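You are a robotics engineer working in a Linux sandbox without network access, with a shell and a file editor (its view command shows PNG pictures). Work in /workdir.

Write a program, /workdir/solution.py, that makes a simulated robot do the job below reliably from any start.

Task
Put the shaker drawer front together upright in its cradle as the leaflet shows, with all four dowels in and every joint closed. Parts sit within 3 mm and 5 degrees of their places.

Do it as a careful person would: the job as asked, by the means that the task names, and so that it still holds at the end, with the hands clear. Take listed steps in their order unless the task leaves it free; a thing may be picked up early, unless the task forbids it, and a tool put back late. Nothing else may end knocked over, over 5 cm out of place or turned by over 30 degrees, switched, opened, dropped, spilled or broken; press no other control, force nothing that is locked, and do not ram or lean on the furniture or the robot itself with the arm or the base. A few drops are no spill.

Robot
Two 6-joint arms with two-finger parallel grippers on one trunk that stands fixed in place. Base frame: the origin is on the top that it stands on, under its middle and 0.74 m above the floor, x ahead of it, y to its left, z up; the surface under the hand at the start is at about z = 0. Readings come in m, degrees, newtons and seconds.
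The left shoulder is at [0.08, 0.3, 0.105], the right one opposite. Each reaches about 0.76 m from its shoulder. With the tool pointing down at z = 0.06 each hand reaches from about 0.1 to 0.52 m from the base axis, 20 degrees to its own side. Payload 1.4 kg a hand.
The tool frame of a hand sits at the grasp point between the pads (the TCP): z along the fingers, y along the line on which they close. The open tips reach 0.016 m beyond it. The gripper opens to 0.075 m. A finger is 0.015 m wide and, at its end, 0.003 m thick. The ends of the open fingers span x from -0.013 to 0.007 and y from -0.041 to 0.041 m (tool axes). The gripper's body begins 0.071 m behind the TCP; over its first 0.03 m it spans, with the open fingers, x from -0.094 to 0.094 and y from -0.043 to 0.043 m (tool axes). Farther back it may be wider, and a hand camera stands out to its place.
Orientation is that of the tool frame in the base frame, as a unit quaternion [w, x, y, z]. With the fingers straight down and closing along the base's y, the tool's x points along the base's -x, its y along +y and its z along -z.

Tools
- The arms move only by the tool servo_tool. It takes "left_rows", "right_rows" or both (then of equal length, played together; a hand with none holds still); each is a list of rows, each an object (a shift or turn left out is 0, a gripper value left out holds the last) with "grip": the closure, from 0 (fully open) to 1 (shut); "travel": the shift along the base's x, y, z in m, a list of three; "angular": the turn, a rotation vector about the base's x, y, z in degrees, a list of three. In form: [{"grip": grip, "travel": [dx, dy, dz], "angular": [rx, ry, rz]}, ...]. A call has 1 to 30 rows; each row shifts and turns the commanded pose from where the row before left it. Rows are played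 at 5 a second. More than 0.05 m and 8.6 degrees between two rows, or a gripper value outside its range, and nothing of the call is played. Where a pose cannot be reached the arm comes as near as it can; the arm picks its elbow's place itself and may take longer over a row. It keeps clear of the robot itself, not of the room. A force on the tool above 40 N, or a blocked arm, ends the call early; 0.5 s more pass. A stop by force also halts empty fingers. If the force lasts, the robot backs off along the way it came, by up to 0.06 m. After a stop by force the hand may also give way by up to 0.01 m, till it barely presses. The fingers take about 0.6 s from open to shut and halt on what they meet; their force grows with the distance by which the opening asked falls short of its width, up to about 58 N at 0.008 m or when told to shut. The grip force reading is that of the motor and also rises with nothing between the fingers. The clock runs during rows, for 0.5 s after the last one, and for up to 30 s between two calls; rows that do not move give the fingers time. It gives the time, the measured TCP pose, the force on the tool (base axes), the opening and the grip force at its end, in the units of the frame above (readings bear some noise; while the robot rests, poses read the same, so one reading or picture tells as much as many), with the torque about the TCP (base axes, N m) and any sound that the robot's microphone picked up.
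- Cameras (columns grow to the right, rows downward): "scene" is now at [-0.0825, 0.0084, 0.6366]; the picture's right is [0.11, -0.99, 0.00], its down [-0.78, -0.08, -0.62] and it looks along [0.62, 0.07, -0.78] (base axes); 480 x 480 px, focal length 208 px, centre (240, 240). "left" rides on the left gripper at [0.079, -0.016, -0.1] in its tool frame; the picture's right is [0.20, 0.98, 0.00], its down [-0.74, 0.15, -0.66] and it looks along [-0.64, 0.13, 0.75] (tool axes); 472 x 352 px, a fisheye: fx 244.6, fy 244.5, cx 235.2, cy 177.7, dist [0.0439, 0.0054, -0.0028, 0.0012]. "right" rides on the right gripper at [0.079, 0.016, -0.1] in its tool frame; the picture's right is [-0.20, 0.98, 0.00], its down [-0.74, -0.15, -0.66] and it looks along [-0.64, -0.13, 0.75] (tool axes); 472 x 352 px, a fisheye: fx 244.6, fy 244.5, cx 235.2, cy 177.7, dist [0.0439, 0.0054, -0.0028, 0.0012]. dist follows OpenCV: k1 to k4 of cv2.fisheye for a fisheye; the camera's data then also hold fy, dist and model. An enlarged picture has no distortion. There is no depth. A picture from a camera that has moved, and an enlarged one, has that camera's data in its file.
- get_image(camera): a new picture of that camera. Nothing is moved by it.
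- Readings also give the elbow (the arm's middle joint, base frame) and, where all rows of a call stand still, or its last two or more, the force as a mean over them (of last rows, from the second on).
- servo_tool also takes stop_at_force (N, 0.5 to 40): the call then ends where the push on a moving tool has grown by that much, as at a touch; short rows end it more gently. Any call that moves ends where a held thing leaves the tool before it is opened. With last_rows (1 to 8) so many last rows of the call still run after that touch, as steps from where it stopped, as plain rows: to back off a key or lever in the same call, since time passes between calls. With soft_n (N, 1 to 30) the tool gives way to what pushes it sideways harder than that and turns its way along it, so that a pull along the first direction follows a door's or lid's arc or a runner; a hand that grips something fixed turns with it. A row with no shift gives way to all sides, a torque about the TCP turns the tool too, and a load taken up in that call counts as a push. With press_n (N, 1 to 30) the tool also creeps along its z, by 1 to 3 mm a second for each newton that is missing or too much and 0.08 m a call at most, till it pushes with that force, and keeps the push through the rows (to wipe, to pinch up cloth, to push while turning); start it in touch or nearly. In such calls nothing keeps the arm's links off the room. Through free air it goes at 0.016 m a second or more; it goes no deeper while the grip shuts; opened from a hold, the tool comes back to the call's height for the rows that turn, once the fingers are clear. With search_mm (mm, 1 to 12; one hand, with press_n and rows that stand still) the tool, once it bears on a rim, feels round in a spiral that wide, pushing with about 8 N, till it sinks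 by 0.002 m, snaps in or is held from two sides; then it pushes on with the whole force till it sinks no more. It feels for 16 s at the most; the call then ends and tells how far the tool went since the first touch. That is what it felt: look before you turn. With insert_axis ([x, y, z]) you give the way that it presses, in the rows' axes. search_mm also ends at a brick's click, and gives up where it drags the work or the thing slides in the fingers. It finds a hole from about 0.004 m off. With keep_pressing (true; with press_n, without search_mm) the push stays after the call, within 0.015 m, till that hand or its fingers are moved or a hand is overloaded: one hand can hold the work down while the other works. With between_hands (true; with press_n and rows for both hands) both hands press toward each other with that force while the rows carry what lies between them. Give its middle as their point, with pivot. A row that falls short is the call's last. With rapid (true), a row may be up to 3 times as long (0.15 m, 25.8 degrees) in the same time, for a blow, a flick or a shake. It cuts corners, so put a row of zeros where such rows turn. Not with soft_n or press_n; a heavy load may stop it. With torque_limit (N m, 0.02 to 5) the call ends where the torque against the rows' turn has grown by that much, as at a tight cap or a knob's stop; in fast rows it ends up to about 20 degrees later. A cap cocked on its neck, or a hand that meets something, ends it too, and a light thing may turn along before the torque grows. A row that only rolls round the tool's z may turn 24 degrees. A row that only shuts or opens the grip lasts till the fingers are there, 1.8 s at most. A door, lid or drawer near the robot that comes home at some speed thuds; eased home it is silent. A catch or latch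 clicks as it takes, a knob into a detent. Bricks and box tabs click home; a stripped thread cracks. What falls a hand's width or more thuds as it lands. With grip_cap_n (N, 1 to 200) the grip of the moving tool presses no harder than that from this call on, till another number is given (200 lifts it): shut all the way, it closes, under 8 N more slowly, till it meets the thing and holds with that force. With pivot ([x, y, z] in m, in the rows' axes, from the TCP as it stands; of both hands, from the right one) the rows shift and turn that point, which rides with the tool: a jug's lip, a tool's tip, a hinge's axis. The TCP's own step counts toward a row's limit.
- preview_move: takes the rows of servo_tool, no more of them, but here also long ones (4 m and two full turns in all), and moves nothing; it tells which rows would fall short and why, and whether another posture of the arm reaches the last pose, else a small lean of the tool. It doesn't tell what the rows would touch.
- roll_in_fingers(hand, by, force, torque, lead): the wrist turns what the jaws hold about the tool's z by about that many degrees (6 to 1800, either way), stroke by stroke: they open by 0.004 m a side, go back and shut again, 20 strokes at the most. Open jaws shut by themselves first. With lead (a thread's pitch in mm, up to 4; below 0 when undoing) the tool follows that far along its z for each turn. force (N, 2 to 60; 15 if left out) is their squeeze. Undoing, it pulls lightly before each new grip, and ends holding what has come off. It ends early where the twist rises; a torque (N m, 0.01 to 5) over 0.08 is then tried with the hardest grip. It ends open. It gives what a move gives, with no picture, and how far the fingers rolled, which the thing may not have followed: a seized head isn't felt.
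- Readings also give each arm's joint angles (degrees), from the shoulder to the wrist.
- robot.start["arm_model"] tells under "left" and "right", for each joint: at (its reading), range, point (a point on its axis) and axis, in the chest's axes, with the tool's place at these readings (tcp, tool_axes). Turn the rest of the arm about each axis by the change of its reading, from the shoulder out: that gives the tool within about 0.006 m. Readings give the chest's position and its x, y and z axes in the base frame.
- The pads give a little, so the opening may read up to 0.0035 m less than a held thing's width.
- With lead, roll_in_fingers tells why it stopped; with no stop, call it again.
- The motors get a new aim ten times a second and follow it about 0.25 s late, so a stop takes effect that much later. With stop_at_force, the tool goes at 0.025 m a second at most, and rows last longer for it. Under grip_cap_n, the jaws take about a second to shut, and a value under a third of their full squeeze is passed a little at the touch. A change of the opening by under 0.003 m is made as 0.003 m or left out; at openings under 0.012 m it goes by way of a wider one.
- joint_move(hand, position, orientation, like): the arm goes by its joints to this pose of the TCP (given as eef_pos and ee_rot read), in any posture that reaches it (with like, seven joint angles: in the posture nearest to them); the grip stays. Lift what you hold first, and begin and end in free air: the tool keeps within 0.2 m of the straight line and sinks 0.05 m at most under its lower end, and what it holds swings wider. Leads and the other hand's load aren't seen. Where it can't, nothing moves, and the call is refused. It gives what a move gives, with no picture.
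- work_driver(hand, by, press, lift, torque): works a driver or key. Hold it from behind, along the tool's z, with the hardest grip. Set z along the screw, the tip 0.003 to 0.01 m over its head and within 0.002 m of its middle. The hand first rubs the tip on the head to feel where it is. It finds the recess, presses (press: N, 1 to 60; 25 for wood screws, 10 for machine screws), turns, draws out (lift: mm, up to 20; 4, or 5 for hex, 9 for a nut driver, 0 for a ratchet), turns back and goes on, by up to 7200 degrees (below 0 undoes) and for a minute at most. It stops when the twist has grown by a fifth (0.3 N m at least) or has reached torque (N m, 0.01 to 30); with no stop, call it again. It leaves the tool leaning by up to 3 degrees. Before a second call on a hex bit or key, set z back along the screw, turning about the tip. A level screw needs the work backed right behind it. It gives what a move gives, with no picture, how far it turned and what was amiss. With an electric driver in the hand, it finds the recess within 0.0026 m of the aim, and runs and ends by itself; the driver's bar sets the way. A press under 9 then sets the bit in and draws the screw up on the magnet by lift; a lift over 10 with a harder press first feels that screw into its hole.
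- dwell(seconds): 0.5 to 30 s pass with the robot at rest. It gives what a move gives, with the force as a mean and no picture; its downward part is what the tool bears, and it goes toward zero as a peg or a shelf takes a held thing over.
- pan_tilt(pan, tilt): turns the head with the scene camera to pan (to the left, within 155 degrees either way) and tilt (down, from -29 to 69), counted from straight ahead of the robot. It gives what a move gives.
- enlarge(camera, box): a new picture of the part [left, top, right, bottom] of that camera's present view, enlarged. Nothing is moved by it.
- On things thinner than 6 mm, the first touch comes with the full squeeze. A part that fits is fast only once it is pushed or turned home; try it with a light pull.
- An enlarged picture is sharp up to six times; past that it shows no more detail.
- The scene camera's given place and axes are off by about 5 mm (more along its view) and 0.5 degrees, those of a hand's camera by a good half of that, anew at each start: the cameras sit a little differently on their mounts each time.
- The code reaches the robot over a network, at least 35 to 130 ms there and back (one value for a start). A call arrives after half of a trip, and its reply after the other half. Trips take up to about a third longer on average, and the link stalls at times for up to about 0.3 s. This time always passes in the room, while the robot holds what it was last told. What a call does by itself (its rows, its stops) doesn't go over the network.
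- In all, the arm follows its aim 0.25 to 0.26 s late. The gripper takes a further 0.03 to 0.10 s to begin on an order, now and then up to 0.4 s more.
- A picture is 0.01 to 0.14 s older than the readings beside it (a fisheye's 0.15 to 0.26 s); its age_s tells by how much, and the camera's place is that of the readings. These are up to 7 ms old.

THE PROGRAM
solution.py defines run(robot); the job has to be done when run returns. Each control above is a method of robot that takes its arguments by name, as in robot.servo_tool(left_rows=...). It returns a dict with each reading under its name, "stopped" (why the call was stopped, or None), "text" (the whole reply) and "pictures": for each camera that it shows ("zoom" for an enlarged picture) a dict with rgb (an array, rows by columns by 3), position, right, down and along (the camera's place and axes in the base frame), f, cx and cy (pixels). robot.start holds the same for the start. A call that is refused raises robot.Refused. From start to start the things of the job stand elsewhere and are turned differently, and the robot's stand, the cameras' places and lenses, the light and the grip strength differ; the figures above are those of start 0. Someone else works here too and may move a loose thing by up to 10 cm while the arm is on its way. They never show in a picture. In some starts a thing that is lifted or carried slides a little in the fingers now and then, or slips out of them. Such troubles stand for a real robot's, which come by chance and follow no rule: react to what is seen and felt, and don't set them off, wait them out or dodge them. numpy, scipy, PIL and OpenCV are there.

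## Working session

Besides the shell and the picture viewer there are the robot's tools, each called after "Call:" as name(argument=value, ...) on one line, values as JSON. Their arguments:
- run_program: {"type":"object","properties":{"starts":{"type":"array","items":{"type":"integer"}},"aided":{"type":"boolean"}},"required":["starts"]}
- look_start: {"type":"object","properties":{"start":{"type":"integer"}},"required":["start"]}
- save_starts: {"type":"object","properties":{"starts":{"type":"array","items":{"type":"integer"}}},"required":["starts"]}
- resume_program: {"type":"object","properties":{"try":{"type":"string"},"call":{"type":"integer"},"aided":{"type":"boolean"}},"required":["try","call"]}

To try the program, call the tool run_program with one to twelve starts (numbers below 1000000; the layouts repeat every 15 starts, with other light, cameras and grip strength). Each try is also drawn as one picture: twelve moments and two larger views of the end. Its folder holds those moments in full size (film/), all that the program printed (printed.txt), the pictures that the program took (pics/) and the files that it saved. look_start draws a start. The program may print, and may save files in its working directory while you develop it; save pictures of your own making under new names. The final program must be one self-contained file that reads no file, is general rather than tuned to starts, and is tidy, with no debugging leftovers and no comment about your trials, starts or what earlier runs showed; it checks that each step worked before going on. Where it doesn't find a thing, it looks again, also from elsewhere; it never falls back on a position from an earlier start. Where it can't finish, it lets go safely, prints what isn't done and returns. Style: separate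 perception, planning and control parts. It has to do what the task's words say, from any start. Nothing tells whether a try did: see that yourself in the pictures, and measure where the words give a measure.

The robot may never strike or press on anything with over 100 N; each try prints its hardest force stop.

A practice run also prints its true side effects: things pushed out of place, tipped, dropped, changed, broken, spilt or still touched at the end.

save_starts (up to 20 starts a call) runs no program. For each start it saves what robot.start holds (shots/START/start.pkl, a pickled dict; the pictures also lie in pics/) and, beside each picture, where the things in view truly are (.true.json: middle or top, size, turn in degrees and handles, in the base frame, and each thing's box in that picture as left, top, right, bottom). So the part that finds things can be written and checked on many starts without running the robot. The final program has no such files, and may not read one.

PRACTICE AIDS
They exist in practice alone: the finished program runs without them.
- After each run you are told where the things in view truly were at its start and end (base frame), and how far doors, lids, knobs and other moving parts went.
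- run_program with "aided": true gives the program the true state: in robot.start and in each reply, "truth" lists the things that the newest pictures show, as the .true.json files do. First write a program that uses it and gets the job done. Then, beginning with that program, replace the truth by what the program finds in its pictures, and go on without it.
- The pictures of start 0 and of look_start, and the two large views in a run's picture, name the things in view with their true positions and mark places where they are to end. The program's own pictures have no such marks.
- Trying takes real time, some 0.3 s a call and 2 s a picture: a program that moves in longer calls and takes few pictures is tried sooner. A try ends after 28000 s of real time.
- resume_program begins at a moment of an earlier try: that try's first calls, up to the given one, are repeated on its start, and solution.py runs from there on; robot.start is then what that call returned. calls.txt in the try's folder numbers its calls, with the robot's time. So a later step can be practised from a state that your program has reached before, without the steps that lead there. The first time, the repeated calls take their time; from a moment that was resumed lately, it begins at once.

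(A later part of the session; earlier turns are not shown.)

Call:
run_program(starts=[1])

```text
start 1: the program ran to its end; ended at 51 s after 69 calls; force stops 0; side effects: none; picture: runs/005_start1/film.png
truly, at the start (base frame, m): grooved rail middle [0.291, 0.389, 0.025], turned -89.0 degrees; grooved rail middle [0.168, -0.18, 0.025], turned -90.0 degrees; middle muntin middle [0.531, 0.448, 0.064], turned -61.0 degrees; end stile middle [0.489, 0.522, 0.064], turned -61.0 degrees; inset panel middle [0.472, -0.277, 0.06], turned -92.0 degrees; wooden dowel middle [0.303, -0.253, 0.025], turned 0.0 degrees; wooden dowel middle [0.303, -0.333, 0.025], turned 0.0 degrees; end stile middle [0.572, 0.374, 0.064], turned 119.0 degrees; inset panel middle [0.556, -0.28, 0.06], turned -92.0 degrees; wooden dowel middle [0.303, -0.293, 0.025], turned 0.0 degrees; wooden dowel middle [0.303, -0.373, 0.025], turned 0.0 degrees; dowel holder middle [0.303, -0.313, 0.01], turned -90.0 degrees; panel holder middle [0.514, -0.278, 0.013], turned -92.0 degrees; stile holder middle [0.531, 0.448, 0.01], turned -61.0 degrees; leaflet middle [0.562, 0.047, 0.133], turned -94.0 degrees
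truly, at the end (base frame, m): grooved rail middle [0.291, 0.389, 0.025], turned -89.0 degrees; grooved rail middle [0.168, -0.18, 0.025], turned -90.0 degrees; middle muntin middle [0.531, 0.448, 0.064], turned -61.0 degrees; end stile middle [0.489, 0.522, 0.064], turned -61.0 degrees; inset panel middle [0.472, -0.277, 0.06], turned -92.0 degrees; wooden dowel middle [0.303, -0.253, 0.025], turned 0.0 degrees; wooden dowel middle [0.303, -0.333, 0.025], turned 0.0 degrees; end stile middle [0.572, 0.374, 0.064], turned 119.0 degrees; inset panel middle [0.556, -0.28, 0.06], turned -92.0 degrees; wooden dowel middle [0.303, -0.293, 0.025], turned 0.0 degrees; wooden dowel middle [0.303, -0.373, 0.025], turned 0.0 degrees; dowel holder middle [0.303, -0.313, 0.01], turned -90.0 degrees; panel holder middle [0.514, -0.278, 0.013], turned -92.0 degrees; stile holder middle [0.531, 0.448, 0.01], turned -61.0 degrees; leaflet middle [0.562, 0.047, 0.133], turned -94.0 degrees
 0.001 45.4 [0.3483, -0.2964, 0.1468] [-0.014, -0.001, 1.0, 0.004] [-2.5, -0.4, -1.3] [0.02, -0.03, 0.03] [0.4, 15.0, 0.0, 82.9, 83.7, 89.6, 0.3] None []
ax2 -0.001 46.4 [0.3485, -0.2965, 0.1468] [-0.014, -0.001, 1.0, 0.004] [-1.1, -0.4, 0.3] [0.0, -0.02, 0.0] [0.4, 15.0, 0.0, 82.9, 83.6, 89.6, 0.3] None []
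ax2 -0.001 47.1 [0.348, -0.2966, 0.1458] [-0.015, -0.001, 1.0, 0.004] [0.7, 0.3, 1.2] [-0.03, 0.02, -0.01] [0.4, 15.0, 0.0, 83.1, 83.6, 89.6, 0.3] None []
ax2 -0.001 47.9 [0.3481, -0.2963, 0.1454] [-0.016, -0.001, 1.0, 0.004] [2.1, -0.8, 0.3] [0.0, 0.02, 0.04] [0.5, 15.0, 0.0, 83.2, 83.5, 89.6, 0.4] None []
ax2 -0.001 48.6 [0.348, -0.2966, 0.1451] [-0.016, -0.001, 1.0, 0.004] [1.7, -0.1, 0.2] [-0.01, 0.07, 0.02] [0.4, 15.0, 0.0, 83.3, 83.5, 89.6, 0.3] None []
t 44.132786989212036
dwell 51.2 [0.3479, -0.2966, 0.1451] [-0.016, -0.001, 1.0, 0.004] [1.8, -1.3, 1.0] [-0.03, 0.0, -0.02] [0.4, 15.0, 0.0, 83.3, 83.5, 89.6, 0.4] None []
taken ['stopped', 'text', 'taken', 'pictures']
t 46.78746938705444
1.15 times; it has an f, cx and cy of its own {'position': array([ 0.2727, -0.281 ,  0.2482]), 'right': array([ 0.2019,  0.9794, -0.001 ]), 'down': array([ 0.7589, -0.1559,  0.6323]), 'along': array([ 0.6191, -0.1284, -0.7748]), 'f': 280.1, 'cx': 205.3, 'cy': 330.3, 'age_s': 0.197, 'rgb': (472, 472, 3)}
7.20 times; it has an f, cx and cy of its own {'position': array([ 0.2727, -0.281 ,  0.2482]), 'right': array([ 0.2019,  0.9794, -0.001 ]), 'down': array([ 0.7589, -0.1559,  0.6323]), 'along': array([ 0.6191, -0.1284, -0.7748]), 'f': 1760.8, 'cx': 274.9, 'cy': 589.6, 'age_s': 0.223, 'rgb': (472, 472, 3)}
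0.92 times; it has an f, cx and cy of its own {'position': array([ 0.2727, -0.281 ,  0.2482]), 'right': array([ 0.2019,  0.9794, -0.001 ]), 'down': array([ 0.7589, -0.1559,  0.6323]), 'along': array([ 0.6191, -0.1284, -0.7748]), 'f': 225.9, 'cx': 234.2, 'cy': 239.2, 'age_s': 0.207, 'rgb': (472, 472, 3)}
t 49.11335468292236
{'stopped': None, 'text': 'right hand would fall short: row 1 (row 1: joint 4 at its end (1 is at the shoulder); short by 0.081 m and 0.0 degrees; no clear posture reaches the last pose from here; it does with the tool turned by [21.0, -21.0, -1.0] degrees about the base axes)', 'right hand would fall short': 'row 1 (row 1: joint 4 at its end (1 is at the shoulder); short by 0.081 m and 0.0 degrees; no clear posture reaches the last pose from here; it does with the tool turned by [21.0, -21.0, -1.0] degrees about the base axes)', 'pictures': {}}
```

```bash
cd /workdir; d=$(ls -d runs/* | tail -1); cat $d/printed.txt; ls $d/pics | wc -l
```

```text
/workdir/runs/005_start1 ['.link', 'solution.py', 'printed.txt', 'pics'] True 2 3.13.15 (main, Aug  5 2026, 12:25:43) [GCC 15.3.0]
inv 0.08954763412475586
start 0.0 [0.3984, -0.2962, 0.1189] [-0.015, -0.002, 1.0, 0.003] [-0.2, -0.8, 0.7] [0.02, -0.01, 0.02] [0.4, 26.6, 0.0, 73.4, 81.7, 89.6, 0.3] None ['scene', 'right', 'left']
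up 1.6 [0.3507, -0.2956, 0.1419] [-0.013, -0.002, 1.0, 0.003] [3.5, -0.2, 1.4] [-0.01, -0.06, -0.02] [0.5, 15.4, 0.0, 83.5, 82.6, 89.6, 0.3] None []
clock: 1.6
left_eef_pos: [0.2835, 0.4466, 0.1112]
left_ee_rot: [-0.003, -0.002, 1.0, -0.001]
left_force: [0.0, 0.1, -0.4]
left_ft_torque: [-0.03, 0.02, 0.01]
left_grip_width: 0.075
left_gripper_force: 0.1
left_joint angles: [-28.7, 7.6, 0.0, 99.7, 73.0, 90.1, -28.5]
left_elbow: [0.1081, 0.3262, 0.3669]
right_eef_pos: [0.3507, -0.2956, 0.1419]
right_ee_rot: [-0.013, -0.002, 1.0, 0.003]
right_force: [3.5, -0.2, 1.4]
right_ft_torque: [-0.01, -0.06, -0.02]
right_grip_width: 0.075
right_gripper_force: 0.1
right_joint angles: [0.5, 15.4, 0.0, 83.5, 82.6, 89.6, 0.3]
right_elbow: [0.1501, -0.299, 0.3599]
right joints allow a turn about the tool's z of: [120.0, -120.0]
chest position: [-0.0002, 0.0, 0.1049]
chest axes: [[1.0, 0.0, 0.0], [0.0, 1.0, 0.0], [0.0, 0.0, 1.0]]
head pan, tilt: [9.6, 57.6]
{'stopped': None, 'clock': 1.6, 'left_eef_pos': [0.2835, 0.4466, 0.1112], 'left_ee_rot': [-0.003, -0.002, 1.0, -0.001], 'left_force': [0.0, 0.1, -0.4], 'left_ft_torque': [-0.03, 0.02, 0.01], 'left_grip_width': 0.075, 'left_gripper_force': 0.1, 'left_joint angles': [-28.7, 7.6, 0.0, 99.7, 73.0, 90.1, -28.5], 'left_elbow': [0.1081, 0.3262, 0.3669], 'right_eef_pos': [0.3507, -0.2956, 0.1419], 'right_ee_rot': [-0.013, -0.002, 1.0, 0.003], 'right_force': [3.5, -0.2, 1.4], 'right_ft_torque': [-0.01, -0.06, -0.02], 'right_grip_width': 0.075, 'right_gripper_force': 0.1, 'right_joint angles': [0.5, 15.4, 0.0, 83.5, 82.6, 89.6, 0.3], 'right_elbow': [0.1501, -0.299, 0.3599], "right joints allow a turn about the tool's z of": [120.0, -120.0], 'chest position': [-0.0002, 0.0, 0.1049], 'chest axes': [[1.0, 0.0, 0.0], [0.0, 1.0, 0.0], [0.0, 0.0, 1.0]], 'head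 pan, tilt': [9.6, 57.6]}
t 1.539222002029419
still 2.4 [0.3508, -0.2956, 0.1418] [-0.013, -0.002, 1.0, 0.003] [2.4, -0.5, 1.5] [0.03, -0.04, -0.02] [0.5, 15.4, 0.0, 83.5, 82.6, 89.6, 0.4] None []
still 3.1 [0.3508, -0.2956, 0.1418] [-0.013, -0.002, 1.0, 0.003] [1.8, -0.6, 0.3] [0.03, -0.02, -0.02] [0.5, 15.4, 0.0, 83.5, 82.6, 89.6, 0.4] None []
ax0 0.001 3.9 [0.3508, -0.2958, 0.1418] [-0.013, -0.002, 1.0, 0.003] [0.7, -0.7, 1.3] [-0.02, -0.03, -0.01] [0.5, 15.4, 0.0, 83.5, 82.6, 89.6, 0.3] None []
ax0 0.001 4.7 [0.3508, -0.2958, 0.1418] [-0.013, -0.002, 1.0, 0.003] [-0.9, -0.5, -0.7] [-0.04, -0.05, -0.02] [0.5, 15.4, 0.0, 83.5, 82.6, 89.6, 0.3] None []
ax0 0.001 5.4 [0.3517, -0.2966, 0.1434] [-0.011, -0.001, 1.0, 0.004] [4.8, 1.7, 2.6] [0.01, 0.05, -0.04] [0.4, 15.4, 0.0, 83.1, 82.8, 89.6, 0.3] None []
ax0 0.001 6.2 [0.3516, -0.296, 0.1432] [-0.012, -0.002, 1.0, 0.004] [-1.2, 0.6, -0.4] [0.0, -0.03, -0.01] [0.5, 15.5, 0.0, 83.0, 82.9, 89.6, 0.3] None []
ax0 0.001 6.9 [0.3531, -0.2957, 0.1435] [-0.012, -0.002, 1.0, 0.004] [-2.9, 0.8, -2.8] [0.01, -0.03, 0.03] [0.5, 15.8, 0.0, 82.7, 83.0, 89.6, 0.3] None []
ax0 0.001 7.7 [0.3546, -0.295, 0.1443] [-0.013, -0.002, 1.0, 0.003] [-4.7, 0.0, -3.3] [0.0, -0.04, 0.0] [0.6, 16.2, 0.0, 82.0, 83.3, 89.6, 0.4] None []
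ax0 -0.001 8.4 [0.3547, -0.2963, 0.144] [-0.012, -0.001, 1.0, 0.004] [0.4, -0.1, 0.4] [0.0, 0.01, -0.02] [0.5, 16.1, 0.0, 82.0, 83.2, 89.6, 0.3] None []
ax0 -0.001 9.2 [0.3535, -0.2962, 0.1432] [-0.015, -0.001, 1.0, 0.004] [3.8, -0.1, 1.0] [0.01, -0.01, 0.0] [0.5, 16.1, 0.0, 82.3, 83.3, 89.6, 0.3] None []
ax0 -0.001 9.9 [0.3531, -0.2967, 0.1431] [-0.015, -0.001, 1.0, 0.004] [2.9, 0.5, 0.8] [0.01, -0.04, 0.01] [0.4, 16.1, 0.0, 82.4, 83.3, 89.6, 0.2] None []
ax0 -0.001 10.7 [0.3504, -0.2965, 0.1421] [-0.018, -0.001, 1.0, 0.004] [1.8, 1.2, 0.8] [-0.04, 0.03, 0.01] [0.4, 15.7, 0.0, 83.1, 83.2, 89.6, 0.3] None []
ax0 -0.001 11.5 [0.3496, -0.2962, 0.1423] [-0.018, -0.002, 1.0, 0.004] [2.8, 0.2, 1.2] [-0.01, 0.0, -0.03] [0.4, 15.5, 0.0, 83.3, 83.2, 89.6, 0.3] None []
ax0 -0.001 12.2 [0.3495, -0.296, 0.1423] [-0.018, -0.002, 1.0, 0.004] [2.3, 0.1, 0.5] [0.0, 0.05, 0.0] [0.5, 15.6, 0.0, 83.3, 83.2, 89.6, 0.3] None []
ax0 -0.001 13.0 [0.3485, -0.2961, 0.1425] [-0.018, -0.002, 1.0, 0.004] [2.8, 0.6, 0.2] [0.01, 0.03, -0.01] [0.5, 15.3, 0.0, 83.5, 83.2, 89.6, 0.3] None []
ax0 -0.001 13.7 [0.3476, -0.2965, 0.1428] [-0.018, -0.002, 1.0, 0.004] [1.8, 0.2, 1.6] [0.01, 0.06, -0.02] [0.4, 15.1, 0.0, 83.7, 83.2, 89.6, 0.2] None []
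ax0 -0.001 14.5 [0.347, -0.2963, 0.143] [-0.017, -0.002, 1.0, 0.004] [2.4, 0.3, 1.8] [0.0, 0.04, 0.01] [0.4, 14.9, 0.0, 83.9, 83.2, 89.6, 0.3] None []
ax0 -0.001 15.2 [0.3452, -0.296, 0.1431] [-0.017, -0.002, 1.0, 0.004] [2.1, -1.0, 0.8] [-0.03, 0.06, 0.0] [0.5, 14.6, 0.0, 84.4, 83.0, 89.6, 0.3] None []
ax0 0.001 16.0 [0.3448, -0.2957, 0.1432] [-0.018, -0.002, 1.0, 0.003] [-3.2, 0.1, -2.6] [-0.01, 0.03, 0.04] [0.5, 14.6, 0.0, 84.4, 83.2, 89.6, 0.3] None []
ax0 0.001 16.7 [0.3454, -0.2956, 0.1436] [-0.018, -0.003, 1.0, 0.004] [-1.6, 0.8, -2.1] [-0.02, 0.01, 0.0] [0.6, 14.6, 0.0, 84.3, 83.1, 89.6, 0.3] None []
ax0 0.001 17.5 [0.3466, -0.2957, 0.1444] [-0.015, -0.003, 1.0, 0.003] [-2.2, 0.2, -1.8] [0.0, -0.03, 0.07] [0.6, 14.6, 0.0, 84.0, 83.1, 89.6, 0.3] None []
ax0 0.001 18.2 [0.3475, -0.2956, 0.1442] [-0.014, -0.003, 1.0, 0.003] [-2.5, 0.5, -1.4] [0.02, -0.03, -0.01] [0.6, 14.8, 0.0, 83.8, 83.1, 89.6, 0.3] None []
ax1 0.001 19.0 [0.3476, -0.2955, 0.1442] [-0.014, -0.003, 1.0, 0.003] [-2.0, -0.4, 0.1] [0.0, 0.02, 0.06] [0.6, 14.8, 0.0, 83.8, 83.1, 89.6, 0.3] None []
ax1 0.001 19.8 [0.3479, -0.2949, 0.1444] [-0.014, -0.002, 1.0, 0.003] [-1.6, 0.0, 0.3] [0.03, -0.01, 0.03] [0.7, 14.8, 0.0, 83.8, 83.1, 89.6, 0.4] None []
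ax1 0.001 20.5 [0.3479, -0.2945, 0.1448] [-0.014, -0.002, 1.0, 0.003] [-2.4, -0.6, -1.1] [0.01, -0.01, 0.01] [0.7, 14.8, 0.0, 83.7, 83.1, 89.6, 0.5] None []
ax1 0.001 21.2 [0.3478, -0.2932, 0.1445] [-0.013, -0.002, 1.0, 0.003] [-1.5, -0.3, -0.6] [0.0, -0.02, 0.01] [1.0, 14.8, 0.0, 83.7, 83.1, 89.6, 0.7] None []
ax1 0.001 22.0 [0.3478, -0.2917, 0.1445] [-0.014, -0.003, 1.0, 0.003] [-5.1, -0.6, -3.3] [0.0, -0.01, 0.09] [1.2, 14.8, 0.0, 83.7, 83.1, 89.5, 1.0] None []
ax1 0.001 22.8 [0.3483, -0.2903, 0.1439] [-0.015, -0.002, 1.0, 0.003] [-2.4, -1.1, -0.8] [0.0, 0.02, 0.06] [1.5, 15.0, 0.0, 83.6, 83.1, 89.5, 1.2] None []
ax1 -0.001 23.5 [0.3486, -0.2915, 0.1439] [-0.014, -0.001, 1.0, 0.004] [-1.9, -1.1, -0.4] [-0.02, 0.02, 0.0] [1.3, 15.0, 0.0, 83.6, 83.1, 89.6, 1.2] None []
ax1 -0.001 24.3 [0.3488, -0.2917, 0.1443] [-0.014, -0.001, 1.0, 0.004] [-2.4, 1.3, -1.2] [-0.03, 0.0, -0.03] [1.2, 15.0, 0.0, 83.5, 83.1, 89.6, 1.1] None []
ax1 -0.001 25.0 [0.3487, -0.292, 0.1444] [-0.014, -0.001, 1.0, 0.004] [-2.1, 0.5, -0.9] [-0.02, -0.01, -0.03] [1.2, 15.0, 0.0, 83.5, 83.1, 89.6, 1.1] None []
ax1 -0.001 25.8 [0.349, -0.2922, 0.1443] [-0.013, -0.001, 1.0, 0.003] [-0.3, 0.2, 0.7] [-0.03, 0.01, -0.04] [1.2, 15.0, 0.0, 83.5, 83.1, 89.6, 1.1] None []
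ax1 -0.001 26.6 [0.3492, -0.2936, 0.1443] [-0.013, -0.001, 1.0, 0.003] [5.9, 1.2, 2.9] [0.0, 0.1, -0.04] [0.9, 15.0, 0.0, 83.5, 83.0, 89.6, 0.8] None []
ax1 -0.001 27.4 [0.3491, -0.2948, 0.1444] [-0.014, -0.001, 1.0, 0.003] [-1.7, -0.5, 0.3] [0.02, 0.0, 0.02] [0.7, 15.0, 0.0, 83.4, 83.2, 89.6, 0.6] None []
ax1 -0.001 28.1 [0.3491, -0.2967, 0.1445] [-0.013, -0.001, 1.0, 0.003] [0.6, 0.9, 0.4] [0.0, 0.01, -0.06] [0.4, 15.0, 0.0, 83.5, 83.1, 89.6, 0.3] None []
ax1 -0.001 28.9 [0.349, -0.2977, 0.1445] [-0.014, -0.001, 1.0, 0.004] [-1.0, 0.9, -0.4] [-0.01, -0.03, -0.04] [0.2, 15.0, 0.0, 83.5, 83.1, 89.6, 0.1] None []
ax1 -0.001 29.6 [0.3491, -0.2992, 0.1444] [-0.013, -0.001, 1.0, 0.004] [4.9, 1.0, 2.7] [0.03, 0.01, -0.09] [0.0, 15.0, 0.0, 83.5, 83.1, 89.6, -0.1] None []
ax1 -0.001 30.4 [0.3488, -0.3005, 0.1442] [-0.014, 0.0, 1.0, 0.003] [0.7, -0.2, 1.0] [0.04, 0.02, -0.03] [-0.3, 15.0, 0.0, 83.5, 83.1, 89.6, -0.3] None []
ax1 0.001 31.1 [0.3483, -0.2993, 0.1436] [-0.015, -0.002, 1.0, 0.003] [2.3, 0.3, 0.6] [-0.04, 0.0, -0.01] [-0.1, 15.0, 0.0, 83.7, 83.1, 89.6, -0.2] None []
ax1 0.001 31.9 [0.3482, -0.2989, 0.1436] [-0.016, -0.002, 1.0, 0.004] [0.9, 0.3, -0.4] [0.02, 0.02, 0.01] [0.0, 15.0, 0.0, 83.7, 83.1, 89.6, -0.2] None []
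ax1 0.001 32.6 [0.348, -0.2986, 0.1436] [-0.016, -0.002, 1.0, 0.004] [-1.4, -0.3, 0.0] [0.02, -0.02, 0.02] [0.0, 15.0, 0.0, 83.7, 83.1, 89.6, -0.1] None []
ax1 0.001 33.4 [0.3481, -0.2968, 0.1436] [-0.016, -0.002, 1.0, 0.004] [-0.8, -1.0, -0.2] [0.03, 0.0, -0.01] [0.4, 15.0, 0.0, 83.7, 83.1, 89.6, 0.2] None []
ax2 -0.001 34.1 [0.3485, -0.2965, 0.1434] [-0.015, -0.002, 1.0, 0.004] [0.2, -1.0, 0.6] [-0.02, 0.01, 0.0] [0.4, 15.0, 0.0, 83.7, 83.0, 89.6, 0.2] None []
ax2 -0.001 34.9 [0.3481, -0.2968, 0.1423] [-0.016, -0.002, 1.0, 0.004] [0.7, 0.0, 1.5] [0.01, 0.03, -0.03] [0.4, 15.0, 0.0, 84.0, 82.8, 89.6, 0.2] None []
ax2 -0.001 35.7 [0.3485, -0.2968, 0.1415] [-0.015, -0.001, 1.0, 0.003] [1.0, 0.3, 2.2] [-0.01, 0.05, -0.01] [0.3, 15.0, 0.0, 84.1, 82.6, 89.6, 0.2] None []
ax2 -0.001 36.4 [0.3489, -0.2963, 0.1412] [-0.014, -0.002, 1.0, 0.003] [1.2, 0.0, 1.1] [0.0, 0.05, 0.01] [0.4, 15.0, 0.0, 84.2, 82.4, 89.6, 0.3] None []
ax2 -0.001 37.2 [0.349, -0.2965, 0.1411] [-0.014, -0.001, 1.0, 0.003] [0.5, 0.0, 1.2] [-0.03, -0.02, 0.01] [0.4, 15.0, 0.0, 84.2, 82.4, 89.6, 0.3] None []
ax2 -0.001 37.9 [0.3493, -0.2963, 0.1395] [-0.014, -0.001, 1.0, 0.003] [1.4, 0.0, 2.4] [-0.01, -0.01, 0.02] [0.4, 15.0, 0.0, 84.6, 82.0, 89.6, 0.3] None []
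ax2 0.001 38.7 [0.3488, -0.296, 0.1397] [-0.015, -0.002, 1.0, 0.003] [-4.8, -0.8, -2.4] [0.04, -0.04, 0.03] [0.5, 15.0, 0.0, 84.6, 82.1, 89.6, 0.3] None []
ax2 0.001 39.4 [0.3489, -0.2963, 0.1397] [-0.015, -0.001, 1.0, 0.003] [-0.2, 0.1, 0.7] [-0.02, 0.02, 0.0] [0.4, 15.0, 0.0, 84.6, 82.1, 89.6, 0.3] None []
ax2 0.001 40.2 [0.3486, -0.2963, 0.1397] [-0.015, -0.001, 1.0, 0.003] [1.7, -0.4, 0.2] [0.05, 0.01, 0.01] [0.4, 15.0, 0.0, 84.6, 82.2, 89.6, 0.3] None []
ax2 0.001 40.9 [0.3486, -0.2963, 0.1404] [-0.015, -0.001, 1.0, 0.003] [-1.1, -0.8, -1.3] [0.01, -0.02, -0.02] [0.4, 15.0, 0.0, 84.4, 82.4, 89.6, 0.3] None []
ax2 0.001 41.7 [0.3487, -0.2963, 0.141] [-0.015, -0.001, 1.0, 0.003] [-0.7, -0.6, -1.0] [-0.02, -0.04, 0.0] [0.4, 15.0, 0.0, 84.2, 82.5, 89.6, 0.3] None []
ax2 0.001 42.4 [0.3483, -0.2966, 0.1428] [-0.016, -0.001, 1.0, 0.003] [-3.8, 0.8, -3.3] [0.0, -0.09, 0.0] [0.4, 15.0, 0.0, 83.9, 82.9, 89.6, 0.3] None []
ax2 0.001 43.2 [0.3483, -0.2964, 0.1438] [-0.015, -0.001, 1.0, 0.004] [-1.5, 0.6, -1.5] [-0.02, -0.1, -0.05] [0.4, 15.0, 0.0, 83.6, 83.1, 89.6, 0.3] None []
ax2 0.001 43.9 [0.348, -0.2963, 0.145] [-0.016, -0.001, 1.0, 0.004] [-2.1, -0.7, -2.8] [-0.02, -0.1, -0.01] [0.4, 15.0, 0.0, 83.4, 83.4, 89.6, 0.3] None []
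ax2 0.001 44.7 [0.3485, -0.2966, 0.1457] [-0.015, -0.001, 1.0, 0.004] [-1.5, 0.0, -1.3] [0.02, -0.04, -0.04] [0.4, 15.0, 0.0, 83.2, 83.5, 89.6, 0.3] None []
ax2 0.001 45.4 [0.3483, -0.2964, 0.1468] [-0.014, -0.001, 1.0, 0.004] [-2.5, -0.4, -1.3] [0.02, -0.03, 0.03] [0.4, 15.0, 0.0, 82.9, 83.7, 89.6, 0.3] None []
ax2 -0.001 46.4 [0.3485, -0.2965, 0.1468] [-0.014, -0.001, 1.0, 0.004] [-1.1, -0.4, 0.3] [0.0, -0.02, 0.0] [0.4, 15.0, 0.0, 82.9, 83.6, 89.6, 0.3] None []
ax2 -0.001 47.1 [0.348, -0.2966, 0.1458] [-0.015, -0.001, 1.0, 0.004] [0.7, 0.3, 1.2] [-0.03, 0.02, -0.01] [0.4, 15.0, 0.0, 83.1, 83.6, 89.6, 0.3] None []
ax2 -0.001 47.9 [0.3481, -0.2963, 0.1454] [-0.016, -0.001, 1.0, 0.004] [2.1, -0.8, 0.3] [0.0, 0.02, 0.04] [0.5, 15.0, 0.0, 83.2, 83.5, 89.6, 0.4] None []
ax2 -0.001 48.6 [0.348, -0.2966, 0.1451] [-0.016, -0.001, 1.0, 0.004] [1.7, -0.1, 0.2] [-0.01, 0.07, 0.02] [0.4, 15.0, 0.0, 83.3, 83.5, 89.6, 0.3] None []
t 44.132786989212036
dwell 51.2 [0.3479, -0.2966, 0.1451] [-0.016, -0.001, 1.0, 0.004] [1.8, -1.3, 1.0] [-0.03, 0.0, -0.02] [0.4, 15.0, 0.0, 83.3, 83.5, 89.6, 0.4] None []
taken ['stopped', 'text', 'taken', 'pictures']
t 46.78746938705444
1.15 times; it has an f, cx and cy of its own {'position': array([ 0.2727, -0.281 ,  0.2482]), 'right': array([ 0.2019,  0.9794, -0.001 ]), 'down': array([ 0.7589, -0.1559,  0.6323]), 'along': array([ 0.6191, -0.1284, -0.7748]), 'f': 280.1, 'cx': 205.3, 'cy': 330.3, 'age_s': 0.197, 'rgb': (472, 472, 3)}
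7.20 times; it has an f, cx and cy of its own {'position': array([ 0.2727, -0.281 ,  0.2482]), 'right': array([ 0.2019,  0.9794, -0.001 ]), 'down': array([ 0.7589, -0.1559,  0.6323]), 'along': array([ 0.6191, -0.1284, -0.7748]), 'f': 1760.8, 'cx': 274.9, 'cy': 589.6, 'age_s': 0.223, 'rgb': (472, 472, 3)}
0.92 times; it has an f, cx and cy of its own {'position': array([ 0.2727, -0.281 ,  0.2482]), 'right': array([ 0.2019,  0.9794, -0.001 ]), 'down': array([ 0.7589, -0.1559,  0.6323]), 'along': array([ 0.6191, -0.1284, -0.7748]), 'f': 225.9, 'cx': 234.2, 'cy': 239.2, 'age_s': 0.207, 'rgb': (472, 472, 3)}
t 49.11335468292236
{'stopped': None, 'text': 'right hand would fall short: row 1 (row 1: joint 4 at its end (1 is at the shoulder); short by 0.081 m and 0.0 degrees; no clear posture reaches the last pose from here; it does with the tool turned by [21.0, -21.0, -1.0] degrees about the base axes)', 'right hand would fall short': 'row 1 (row 1: joint 4 at its end (1 is at the shoulder); short by 0.081 m and 0.0 degrees; no clear posture reaches the last pose from here; it does with the tool turned by [21.0, -21.0, -1.0] degrees about the base axes)', 'pictures': {}}
14
```

```bash
mkdir -p /workdir/dev && cd /workdir/dev && cat > ex.py <<'EOF'
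"""exploration helpers"""
import numpy as np, pickle, time, math
from scipy.spatial.transform import Rotation as Rot
def rot(v): return Rot.from_rotvec(v).as_matrix()
def logr(R): return Rot.from_matrix(R).as_rotvec()
def pose(R=None,p=None):
    T=np.eye(4)
    if R is not None: T[:3,:3]=R
    if p is not None: T[:3,3]=p
    return T
def inv(T): return pose(T[:3,:3].T,-T[:3,:3].T@T[:3,3])
def rx(a): return rot([a,0,0])
def ry(a): return rot([0,a,0])
def rz(a): return rot([0,0,a])
D=np.radians
class Kin:
    def __init__(s,model,chest):
        idx=[0,1,3,4,5,6]
        s.at=D(np.array(model['at'])[idx]); s.rng=D(np.array(model['range'])[idx])
        s.pt=np.array(model['point'])[idx]+chest; s.ax=np.array(model['axis'])[idx]; s.ax/=np.linalg.norm(s.ax,axis=1)[:,None]
        U,_,Vt=np.linalg.svd(np.array(model['tool_axes']).T)
        s.T0=pose(U@Vt,np.array(model['tcp'])+chest)
        s.base=s.pt[0][:2]; s.sg=np.sign(s.ax[0][2]); s.zs=s.pt[1][2]
    def frames(s,q):
        T=np.eye(4); out=[]
        for i in range(6):
            R=rot(s.ax[i]*(q[i]-s.at[i])); T=T@pose(R,s.pt[i]-R@s.pt[i]); out.append(T)
        return out
    def fk(s,q): return s.frames(q)[-1]@s.T0
    def jac(s,q):
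        F=s.frames(q); T=F[-1]@s.T0; J=np.zeros((6,6))
        for i in range(6):
            a=F[i][:3,:3]@s.ax[i]; p=F[i][:3,:3]@s.pt[i]+F[i][:3,3]
            J[:3,i]=np.cross(a,T[:3,3]-p); J[3:,i]=a
        return J
    def ik(s,T):
        R=T[:3,:3]; W=T[:3,3]-0.044*R[:,0]-0.1663*R[:,2]
        dx,dy=W[0]-s.base[0],W[1]-s.base[1]; a=math.atan2(dy,dx); r=math.hypot(dx,dy)-0.02
        L=rz(-a)@R; z=L[:,2]
        ph=math.atan2(z[0],z[2])%(2*np.pi); b=math.asin(np.clip(z[1],-1,1))
        M=(ry(ph)@rx(-b)).T@L; c=math.atan2(M[1,0],M[0,0])
        u=r-0.074*math.sin(ph); v=W[2]-s.zs-0.074*math.cos(ph); L1,L2=0.264,0.25224
        ce=(u*u+v*v-L1*L1-L2*L2)/(2*L1*L2)
        if abs(ce)>1: return None
        e=math.acos(ce); q2=math.atan2(u,v)-math.atan2(L2*math.sin(e),L1+L2*math.cos(e)); q3=e+D(13.76)
        return np.array([a*s.sg,q2,q3,ph-q2-q3,np.pi/2+b*s.sg,c*s.sg])
    def margin(s,q):
        if q is None: return -99
        return np.degrees(min((q-s.rng[:,0]).min(),(s.rng[:,1]-q).min()))
def read_pose(r,h):
    w,x,y,z=r[h+'_ee_rot']; return pose(Rot.from_quat([x,y,z,w]).as_matrix(),r[h+'_eef_pos'])
def read_q(r,h): return D(np.array(r[h+'_joint angles'])[[0,1,3,4,5,6]])
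def cam_pose(p): return pose(np.array([p['right'],p['down'],p['along']]).T,p['position'])
def project(p,X):
    T=cam_pose(p); c=(np.atleast_2d(X)-T[:3,3])@T[:3,:3]
    if p.get('model')=='fisheye':
        r=np.hypot(c[:,0],c[:,1]); th=np.arctan2(r,c[:,2]); k=p['dist']
        td=th*(1+k[0]*th**2+k[1]*th**4+k[2]*th**6+k[3]*th**8)
        return np.c_[p['cx']+p['f']*td*c[:,0]/r,p['cy']+p['fy']*td*c[:,1]/r]
    return np.c_[p['cx']+p['f']*c[:,0]/c[:,2],p['cy']+p['f']*c[:,1]/c[:,2]]
class Bot:
    def __init__(s,robot):
        s.r=robot; s.last=robot.start; s.log=[]
        m=robot.start.get('arm_model') or pickle.load(open('/workdir/shots/1/start.pkl','rb'))['arm_model']
        s.kin={h:Kin(m[h],np.array([0,0,0.105])) for h in('left','right')}
        s.cmd={h:read_pose(s.last,h) for h in s.kin}
        s.base={h:pickle.load(open('/workdir/shots/1/start.pkl','rb'))['pictures'][h] for h in s.kin}
        st=pickle.load(open('/workdir/shots/1/start.pkl','rb'))
        s.tc={h:inv(read_pose(st,h))@cam_pose(st['pictures'][h]) for h in s.kin}
    def call(s,name,tag='',**kw):
        r=getattr(s.r,name)(**kw)
        if 'clock' in r: s.last=r
        s.log.append((name,tag,kw,r,{k:v for k,v in s.last.items() if k!='pictures'},{h:T.copy() for h,T in s.cmd.items()}))
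        if r.get('stopped'): print('STOP',name,tag,r['stopped'])
        return r
    def save(s): pickle.dump(s.log,open('log.pkl','wb'))
    def T(s,h): return read_pose(s.last,h)
    def path(s,h,Ts,grip=None,tag='',**kw):
        rows=[]; P=s.cmd[h]
        for T in Ts:
            rows.append({'travel':(T[:3,3]-P[:3,3]).tolist(),'angular':np.degrees(logr(T[:3,:3]@P[:3,:3].T)).tolist()}); P=T
            if grip is not None: rows[-1]['grip']=grip
        for i in range(0,len(rows),30):
            s.cmd[h]=Ts[min(i+29,len(rows)-1)]
            r=s.call('servo_tool',tag,**{h+'_rows':rows[i:i+30]},**kw)
            if r['stopped']: s.cmd[h]=s.T(h); break
        return r
    def line(s,h,T,step=0.02,ang=6,**kw):
        A=s.cmd[h]; w=logr(T[:3,:3]@A[:3,:3].T); d=T[:3,3]-A[:3,3]
        n=max(1,int(np.ceil(max(np.linalg.norm(d)/step,np.degrees(np.linalg.norm(w))/ang))))
        return s.path(h,[pose(rot(w*t)@A[:3,:3],A[:3,3]+d*t) for t in np.arange(1,n+1)/n],**kw)
    def joint(s,h,T,**kw):
        k=s.kin[h]; qa=k.ik(s.cmd[h]); qb=k.ik(T); n=2
        while True:
            Ts=[k.fk(qa+(qb-qa)*t) for t in np.arange(0,n+1)/n]
            if all(np.linalg.norm(a[:3,3]-b[:3,3])<0.035 and np.linalg.norm(logr(a[:3,:3].T@b[:3,:3]))<D(7.5) for a,b in zip(Ts,Ts[1:])): break
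            n+=1
        return s.path(h,Ts[1:-1]+[T],**kw)
    def grip(s,h,g,**kw): return s.call('servo_tool','grip',**{h+'_rows':[{'grip':g}]},**kw)
    def zoom(s,cam,X,half,tag=''):
        if cam=='scene': p=s.scene
        else:
            p=dict(s.base[cam]); T=s.T(cam)@s.tc[cam]; p.update(position=T[:3,3],right=T[:3,0],down=T[:3,1],along=T[:3,2])
        u,v=project(p,X)[0]; H,W=p['rgb'].shape[:2]
        u=np.clip(u,half,W-half); v=np.clip(v,half,H-half)
        return s.call('enlarge',tag,camera=cam,box=[int(u-half),int(v-half),int(u+half),int(v+half)])
def tool(p,yaw,pitch=0,roll=0):
    """yaw: direction (deg) of tool -x (where the camera looks); pitch: fingers lean that way"""
    return pose(rz(D(yaw))@ry(np.pi-D(pitch))@rx(D(roll)),p)
EOF
python3 - <<'EOF'
import sys; sys.path.insert(0,'/workdir/dev')
from ex import *
st=pickle.load(open('/workdir/shots/3/start.pkl','rb'))
for h in('left','right'):
    k=Kin(st['arm_model'][h],np.array([0,0,0.105]))
    for i in range(3):
        q=k.rng[:,0]+np.random.rand(6)*(k.rng[:,1]-k.rng[:,0]); q[1]=0.4;q[2]=1.2
        print(np.degrees(q).round(2),np.degrees(k.ik(k.fk(q))).round(2))
    print(inv(read_pose(st,h))@cam_pose(st['pictures'][h]))
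    print(k.fk(read_q(st,h))-read_pose(st,h))
k=Kin(st['arm_model']['right'],np.array([0,0,0.105]))
# min pitch (in the rail plane) needed at cradle places
for (x,y) in [(0.38,-0.11),(0.38,0.06),(0.38,0.23),(0.42,0.3),(0.33,-0.26),(0.33,-0.09),(0.33,-0.43)]:
  for z in (0.05,0.09,0.15,0.2,0.24):
    o=[]
    for yaw in (90,-90):
        ok=[p for p in range(-60,61,5) if k.margin(k.ik(tool([x,y,z],yaw,p)))>3]
        o.append(ok)
    print(x,y,z,o)
EOF
```

```text
[-138.78   22.92   68.75  -13.55  143.71   -1.26] [-138.78   22.91   68.77  -13.57   36.3    -1.27]
[133.51  22.92  68.75  23.63 174.28 -20.92] [133.51  22.9   68.78  23.59   5.73 -20.95]
[ 75.51  22.92  68.75 -54.95 133.62  60.92] [ 75.5   22.9   68.78 -54.97  46.39  60.92]
[[ 2.02338326e-01 -7.40148422e-01 -6.41373627e-01  7.98614052e-02]
 [ 9.79307794e-01  1.52421085e-01  1.33201402e-01 -1.61519897e-02]
 [-9.14878446e-04 -6.55055499e-01  7.55591733e-01 -1.00883691e-01]
 [ 0.00000000e+00  0.00000000e+00  0.00000000e+00  1.00000000e+00]]
[[ 5.55931411e-05  1.28920716e-04 -2.87395015e-03 -1.62935796e-04]
 [ 1.28204476e-04  5.03981009e-06  8.58694852e-04  1.87398413e-04]
 [ 2.87156917e-03  8.61757874e-04  5.10509626e-05 -1.21576577e-04]
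 [ 0.00000000e+00  0.00000000e+00  0.00000000e+00  0.00000000e+00]]
[131.95  22.92  68.75 -25.07 113.95 -46.15] [131.95  22.94  68.71 -25.05  66.04 -46.16]
[-45.74  22.92  68.75 -28.06  52.28 -47.04] [-45.73  22.93  68.72 -28.03 127.71 -47.05]
[  -1.29   22.92   68.75  -62.7    57.05 -112.81] [  -1.3    22.94   68.69  -62.66  122.95 -112.81]
[[-0.20140659 -0.73837307 -0.64366826  0.07856579]
 [ 0.97955963 -0.15089429 -0.13339753  0.01538261]
 [ 0.00145355 -0.65735957  0.75363405 -0.1004142 ]
 [ 0.          0.          0.          1.        ]]
[[-9.93051907e-06 -2.26555437e-03  9.85156144e-04  3.17366865e-04]
 [-2.26345792e-03 -2.51959484e-05 -3.29157164e-03 -4.29540661e-04]
 [-9.72743297e-04 -3.28081476e-03  2.82533345e-05  2.01621286e-04]
 [ 0.00000000e+00  0.00000000e+00  0.00000000e+00  0.00000000e+00]]
0.38 -0.11 0.05 [[-20, -15, -10, -5, 0, 5, 10, 15, 20, 25, 30, 35, 40, 45, 50, 55, 60], [-60, -55, -50, -45, -40, -35, -30, -25, -20, -15, -10, -5, 0]]
0.38 -0.11 0.09 [[-10, -5, 0, 5, 10, 15, 20, 25, 30, 35, 40, 45, 50, 55, 60], [-60, -55, -50, -45, -40, -35, -30, -25, -20, -15, -10, -5, 0]]
0.38 -0.11 0.15 [[10, 15, 20, 25, 30, 35, 40, 45, 50, 55, 60], [-60, -55, -50, -45, -40, -35, -30, -25, -20, -15, -10, -5, 0]]
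0.38 -0.11 0.2 [[25, 30, 35, 40, 45, 50, 55, 60], [-60, -55, -50, -45, -40, -35, -30, -25, -20]]
0.38 -0.11 0.24 [[45, 50, 55, 60], [-60, -55, -50, -45, -40, -35]]
0.38 0.06 0.05 [[10, 15, 20, 25, 30, 35, 40, 45, 50, 55, 60], []]
0.38 0.06 0.09 [[15, 20, 25, 30, 35, 40, 45, 50, 55, 60], []]
0.38 0.06 0.15 [[25, 30, 35, 40, 45, 50, 55, 60], []]
0.38 0.06 0.2 [[35, 40, 45, 50, 55, 60], []]
0.38 0.06 0.24 [[45, 50, 55, 60], []]
0.38 0.23 0.05 [[45, 50, 55, 60], []]
0.38 0.23 0.09 [[50, 55, 60], []]
0.38 0.23 0.15 [[55, 60], []]
0.38 0.23 0.2 [[60], []]
0.38 0.23 0.24 [[], []]
0.42 0.3 0.05 [[], []]
0.42 0.3 0.09 [[], []]
0.42 0.3 0.15 [[], []]
0.42 0.3 0.2 [[], []]
0.42 0.3 0.24 [[], []]
0.33 -0.26 0.05 [[-60, -55, -50, -45, -40, -35, -30, -25, -20, -15, -10, -5, 0, 5, 10, 15, 20, 25, 30, 35, 40, 45, 50, 55], [-60, -55, -50, -45, -40, -35, -30, -25, -20, -15, -10, -5, 0, 5, 10, 15, 20, 25, 30, 35]]
0.33 -0.26 0.09 [[-45, -40, -35, -30, -25, -20, -15, -10, -5, 0, 5, 10, 15, 20, 25, 30, 35, 40, 45, 50, 55], [-60, -55, -50, -45, -40, -35, -30, -25, -20, -15, -10, -5, 0, 5, 10, 15, 20, 25, 30, 35]]
0.33 -0.26 0.15 [[-15, -10, -5, 0, 5, 10, 15, 20, 25, 30, 35, 40], [-50, -45, -40, -35, -30, -25, -20, -15, -10, -5, 0, 5, 10, 15]]
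0.33 -0.26 0.2 [[], []]
0.33 -0.26 0.24 [[], []]
0.33 -0.09 0.05 [[-25, -20, -15, -10, -5, 0, 5, 10, 15, 20, 25, 30, 35, 40, 45, 50, 55, 60], [-60, -55, -50, -45, -40, -35, -30, -25, -20]]
0.33 -0.09 0.09 [[-15, -10, -5, 0, 5, 10, 15, 20, 25, 30, 35, 40, 45, 50, 55, 60], [-60, -55, -50, -45, -40, -35, -30, -25, -20]]
0.33 -0.09 0.15 [[5, 10, 15, 20, 25, 30, 35, 40, 45, 50, 55, 60], [-60, -55, -50, -45, -40, -35, -30, -25, -20]]
0.33 -0.09 0.2 [[20, 25, 30, 35, 40, 45, 50, 55, 60], [-60, -55, -50, -45, -40, -35, -30, -25, -20]]
0.33 -0.09 0.24 [[35, 40, 45, 50, 55, 60], [-60, -55, -50, -45, -40, -35, -30, -25]]
0.33 -0.43 0.05 [[-60, -55, -50, -45, -40, -35, -30, -25, -20, -15, -10, -5, 0, 5, 10], [-40, -35, -30, -25, -20, -15, -10, -5, 0, 5, 10, 15, 20, 25, 30, 35, 40, 45, 50, 55, 60]]
0.33 -0.43 0.09 [[-60, -55, -50, -45, -40, -35, -30, -25, -20, -15, -10, -5, 0, 5, 10], [-25, -20, -15, -10, -5, 0, 5, 10, 15, 20, 25, 30, 35, 40, 45, 50, 55, 60]]
0.33 -0.43 0.15 [[-60, -55, -50, -45, -40, -35, -30, -25, -20, -15, -10, -5, 0, 5], [-5, 0, 5, 10, 15, 20, 25, 30, 35, 40, 45, 50, 55, 60]]
0.33 -0.43 0.2 [[-60, -55, -50, -45, -40, -35, -30, -25, -20], [25, 30, 35, 40, 45, 50, 55, 60]]
0.33 -0.43 0.24 [[], []]
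```

```bash
cd /workdir && sed -i 's|np.pi/2+b\*s.sg|np.pi/2-b*s.sg|' dev/ex.py && cat >> dev/ex.py <<'EOF'
def view_pose(b,h,X,yaw,elev,dist,row=90):
    """tool pose whose camera sees X from direction yaw, looking down by elev, at picture row"""
    X=np.array(X); d=rz(D(yaw))@np.array([np.cos(D(elev)),0,-np.sin(D(elev))])
    a=(177.7-row)/244.6; ray=b.tc[h][:3,:3]@np.array([0,-np.sin(a),np.cos(a)])
    off=np.degrees(np.arctan2(-ray[0],ray[2]))
    T=tool([0,0,0],yaw,90-elev-off); ray=T[:3,:3]@ray
    T[:3,3]=X-ray*dist-T[:3,:3]@b.tc[h][:3,3]
    return T
EOF
python3 - <<'EOF'
import sys; sys.path.insert(0,'/workdir/dev')
from ex import *
import cv2, json
st=pickle.load(open('/workdir/shots/1/start.pkl','rb'))
for h in('left','right'):
    k=Kin(st['arm_model'][h],np.array([0,0,0.105]))
    q=np.array([.3,.4,1.2,.5,1.,.7]);print(np.degrees(k.ik(k.fk(q))-q))
# rough cradle poses: two screws / brown blob
for s in range(15):
    st=pickle.load(open(f'/workdir/shots/{s}/start.pkl','rb')); p=st['pictures']['scene']
    xs,ys=np.meshgrid(np.arange(0.8,-0.1,-0.002),np.arange(0.8,-0.9,-0.002),indexing='ij')
    uv=project(p,np.c_[xs.ravel(),ys.ravel(),np.full(xs.size,0.012)]).astype(np.float32)
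    top=cv2.remap(p['rgb'],uv[:,0].reshape(xs.shape)-.5,uv[:,1].reshape(xs.shape)-.5,cv2.INTER_LINEAR).astype(float)
    m=((top[...,0]>1.25*top[...,1])&(top[...,0]>50)).astype(np.uint8); m=cv2.morphologyEx(m,cv2.MORPH_CLOSE,np.ones((3,3)))
    n,lab,stt,c=cv2.connectedComponentsWithStats(m)
    for i in range(1,n):
        P=np.c_[xs[lab==i],ys[lab==i]].astype(np.float32)
        if len(P)>4000:
            r=cv2.minAreaRect(P)
            if 0.38<max(r[1])<0.52 and min(r[1])<0.14: print(s,np.round(r[0],3),np.round(r[1],3),round(r[2],1))
EOF
```

```text
[ 0.00139002  0.00209689  0.00713837  0.00026399  0.00032999 -0.00225559]
[-0.00474774 -0.01582227 -0.00559291  0.01842207 -0.00316641 -0.00281325]
0 [0.369 0.058] [0.083 0.424] 0.5
3 [ 0.281 -0.25 ] [0.086 0.44 ] 0.0
4 [0.377 0.063] [0.422 0.084] 89.7
5 [0.373 0.063] [0.422 0.083] 89.5
6 [0.377 0.066] [0.083 0.42 ] 0.8
7 [ 0.395 -0.24 ] [0.436 0.086] 90.0
8 [0.383 0.063] [0.088 0.422] 0.9
9 [0.38  0.063] [0.422 0.079] 89.6
11 [0.383 0.064] [0.095 0.433] 1.7
12 [0.374 0.057] [0.084 0.426] -0.0
13 [0.316 0.059] [0.418 0.076] 90.0
```

```bash
cd /workdir && cat > solution.py <<'EOF'
import sys; sys.path.insert(0,'/workdir/dev')
from ex import *
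def run(robot):
    b=Bot(robot)
    try: go(b)
    finally: b.save()
def look(b,h,X,yaw,elev,dist,half,tag,row=90):
    T=view_pose(b,h,X,yaw,elev,dist,row); m=b.kin[h].margin(b.kin[h].ik(T))
    print(tag,T[:3,3].round(3),round(m,1))
    if m<2: return
    b.joint(h,T,tag=tag); b.call('get_image',tag,camera=h)
    if half: b.zoom(h,X,half,tag)
def go(b):
    b.scene=b.last['pictures']['scene']
    for h,sg in(('left',1),('right',-1)):
        T=b.cmd[h]; b.line(h,pose(ry(D(-12))@T[:3,:3],T[:3,3]+[0,0,0.04]))
        b.joint(h,tool([0.2,sg*0.62,0.25],sg*66,35))
    b.call('get_image','park',camera='scene')
    for X in ([.375,.2,.02],[.375,.06,.02],[.375,-.08,.02],[.303,-.313,.02],[.514,-.278,.06],[.49,.52,.06],[.57,.39,.06],[.29,.25,.03],[.168,-.05,.03]):
        b.zoom('scene',X,40,'scene')
    b.joint('left',tool([0.35,0.45,0.22],30,35))
    look(b,'left',[.489,.522,.11],25,50,0.2,60,'stileA')
    look(b,'left',[.531,.448,.11],10,50,0.2,60,'muntin')
    look(b,'left',[.572,.374,.11],10,50,0.2,60,'stileB')
    look(b,'left',[.572,.374,.11],-45,45,0.2,60,'stileB2')
    look(b,'left',[.531,.448,.06],-10,50,0.28,130,'holder')
    b.joint('left',tool([0.3,0.3,0.2],0,30))
    look(b,'left',[.294,.224,.05],-20,70,0.17,40,'railend')
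    look(b,'left',[.294,.224,.05],-90,65,0.17,40,'railend2')
    look(b,'left',[.294,.224,.05],10,55,0.18,40,'railend3')
    b.joint('left',tool([0.3,0.25,0.16],-30,20))
    for yaw,el,d,X in [(0,70,.2,[.375,.2,.02]),(-45,70,.2,[.375,.2,.02]),(-90,70,.2,[.375,.2,.02]),(-90,50,.25,[.375,.1,.02]),(-60,50,.3,[.375,.06,.02]),(-30,50,.3,[.375,.06,.02]),(-90,40,.3,[.375,0,.02]),(-45,45,.2,[.375,-.08,.02]),(-110,55,.25,[.375,.1,.02]),(0,55,.3,[.375,.15,.02]),(20,60,.3,[.375,.15,.02])]:
        look(b,'left',X,yaw,el,d,90,'cradleL')
    b.joint('left',tool([0.35,0.35,0.22],10,35))
    b.joint('left',tool([0.2,0.62,0.25],66,35))
    b.joint('right',tool([0.3,-0.3,0.2],0,30))
    look(b,'right',[.303,-.313,.03],0,50,0.17,60,'dowel')
    look(b,'right',[.303,-.313,.03],60,55,0.17,60,'dowel2')
    b.joint('right',tool([0.3,-0.3,0.2],0,30))
    look(b,'right',[.514,-.278,.06],0,50,0.28,130,'panel')
    look(b,'right',[.514,-.278,.06],50,50,0.28,130,'panel2')
    b.joint('right',tool([0.3,-0.15,0.2],30,30))
    for yaw,el,d,X in [(0,70,.2,[.375,-.08,.02]),(45,70,.2,[.375,-.08,.02]),(90,65,.2,[.375,-.08,.02]),(90,50,.25,[.375,0.02,.02]),(60,50,.3,[.375,.06,.02]),(30,50,.3,[.375,.06,.02]),(90,40,.3,[.375,0.1,.02]),(60,35,.25,[.375,.2,.02]),(110,50,.25,[.375,0.02,.02]),(0,55,.3,[.375,-.03,.02]),(-20,55,.3,[.375,-.03,.02])]:
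        look(b,'right',X,yaw,el,d,90,'cradleR')
EOF
python3 - <<'EOF'
import sys; sys.path.insert(0,'/workdir'); import pickle, solution, numpy as np
from ex import *
class Fake:
    start=pickle.load(open('/workdir/shots/1/start.pkl','rb'))
    def __getattr__(s,n): return lambda **k: {'stopped':None}
b=Bot(Fake()); solution.go(b)
EOF
```

```text
stileA [0.47  0.516 0.195] -99
muntin [0.511 0.447 0.195] -99
stileB [0.552 0.373 0.195] -99
stileB2 [0.555 0.395 0.193] -99
holder [0.461 0.458 0.206] -4.1
railend [0.315 0.221 0.109] 15.5
railend2 [0.299 0.208 0.11 ] 17.4
railend3 [0.292 0.228 0.12 ] 25.2
cradleL [0.386 0.203 0.107] 11.1
cradleL [0.384 0.195 0.107] 11.2
cradleL [0.378 0.189 0.107] 13.8
cradleL [0.374 0.152 0.143] 13.9
cradleL [0.329 0.131 0.182] 16.6
cradleL [0.3   0.098 0.182] 19.0
cradleL [0.371 0.111 0.165] 16.3
cradleL [ 0.358 -0.059  0.103] 34.9
cradleL [0.388 0.139 0.147] 3.8
cradleL [0.305 0.146 0.188] 9.8
cradleL [0.325 0.127 0.194] 0.5
dowel [ 0.302 -0.317  0.092] 37.8
dowel2 [ 0.308 -0.311  0.092] 25.6
panel [ 0.442 -0.274  0.206] 10.0
panel2 [ 0.465 -0.33   0.206] -5.7
cradleR [ 0.385 -0.082  0.107] 4.7
cradleR [ 0.383 -0.074  0.107] 2.9
cradleR [ 0.377 -0.078  0.107] 11.4
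cradleR [ 0.373 -0.033  0.143] 14.3
cradleR [ 0.328 -0.011  0.181] 15.1
cradleR [0.299 0.023 0.181] 12.8
cradleR [ 0.369 -0.011  0.164] 19.6
cradleR [0.332 0.129 0.125] 43.1
cradleR [ 0.391 -0.03   0.143] 2.6
cradleR [ 0.305 -0.024  0.188] 2.7
cradleR [ 0.311 -0.001  0.188] -6.4
```

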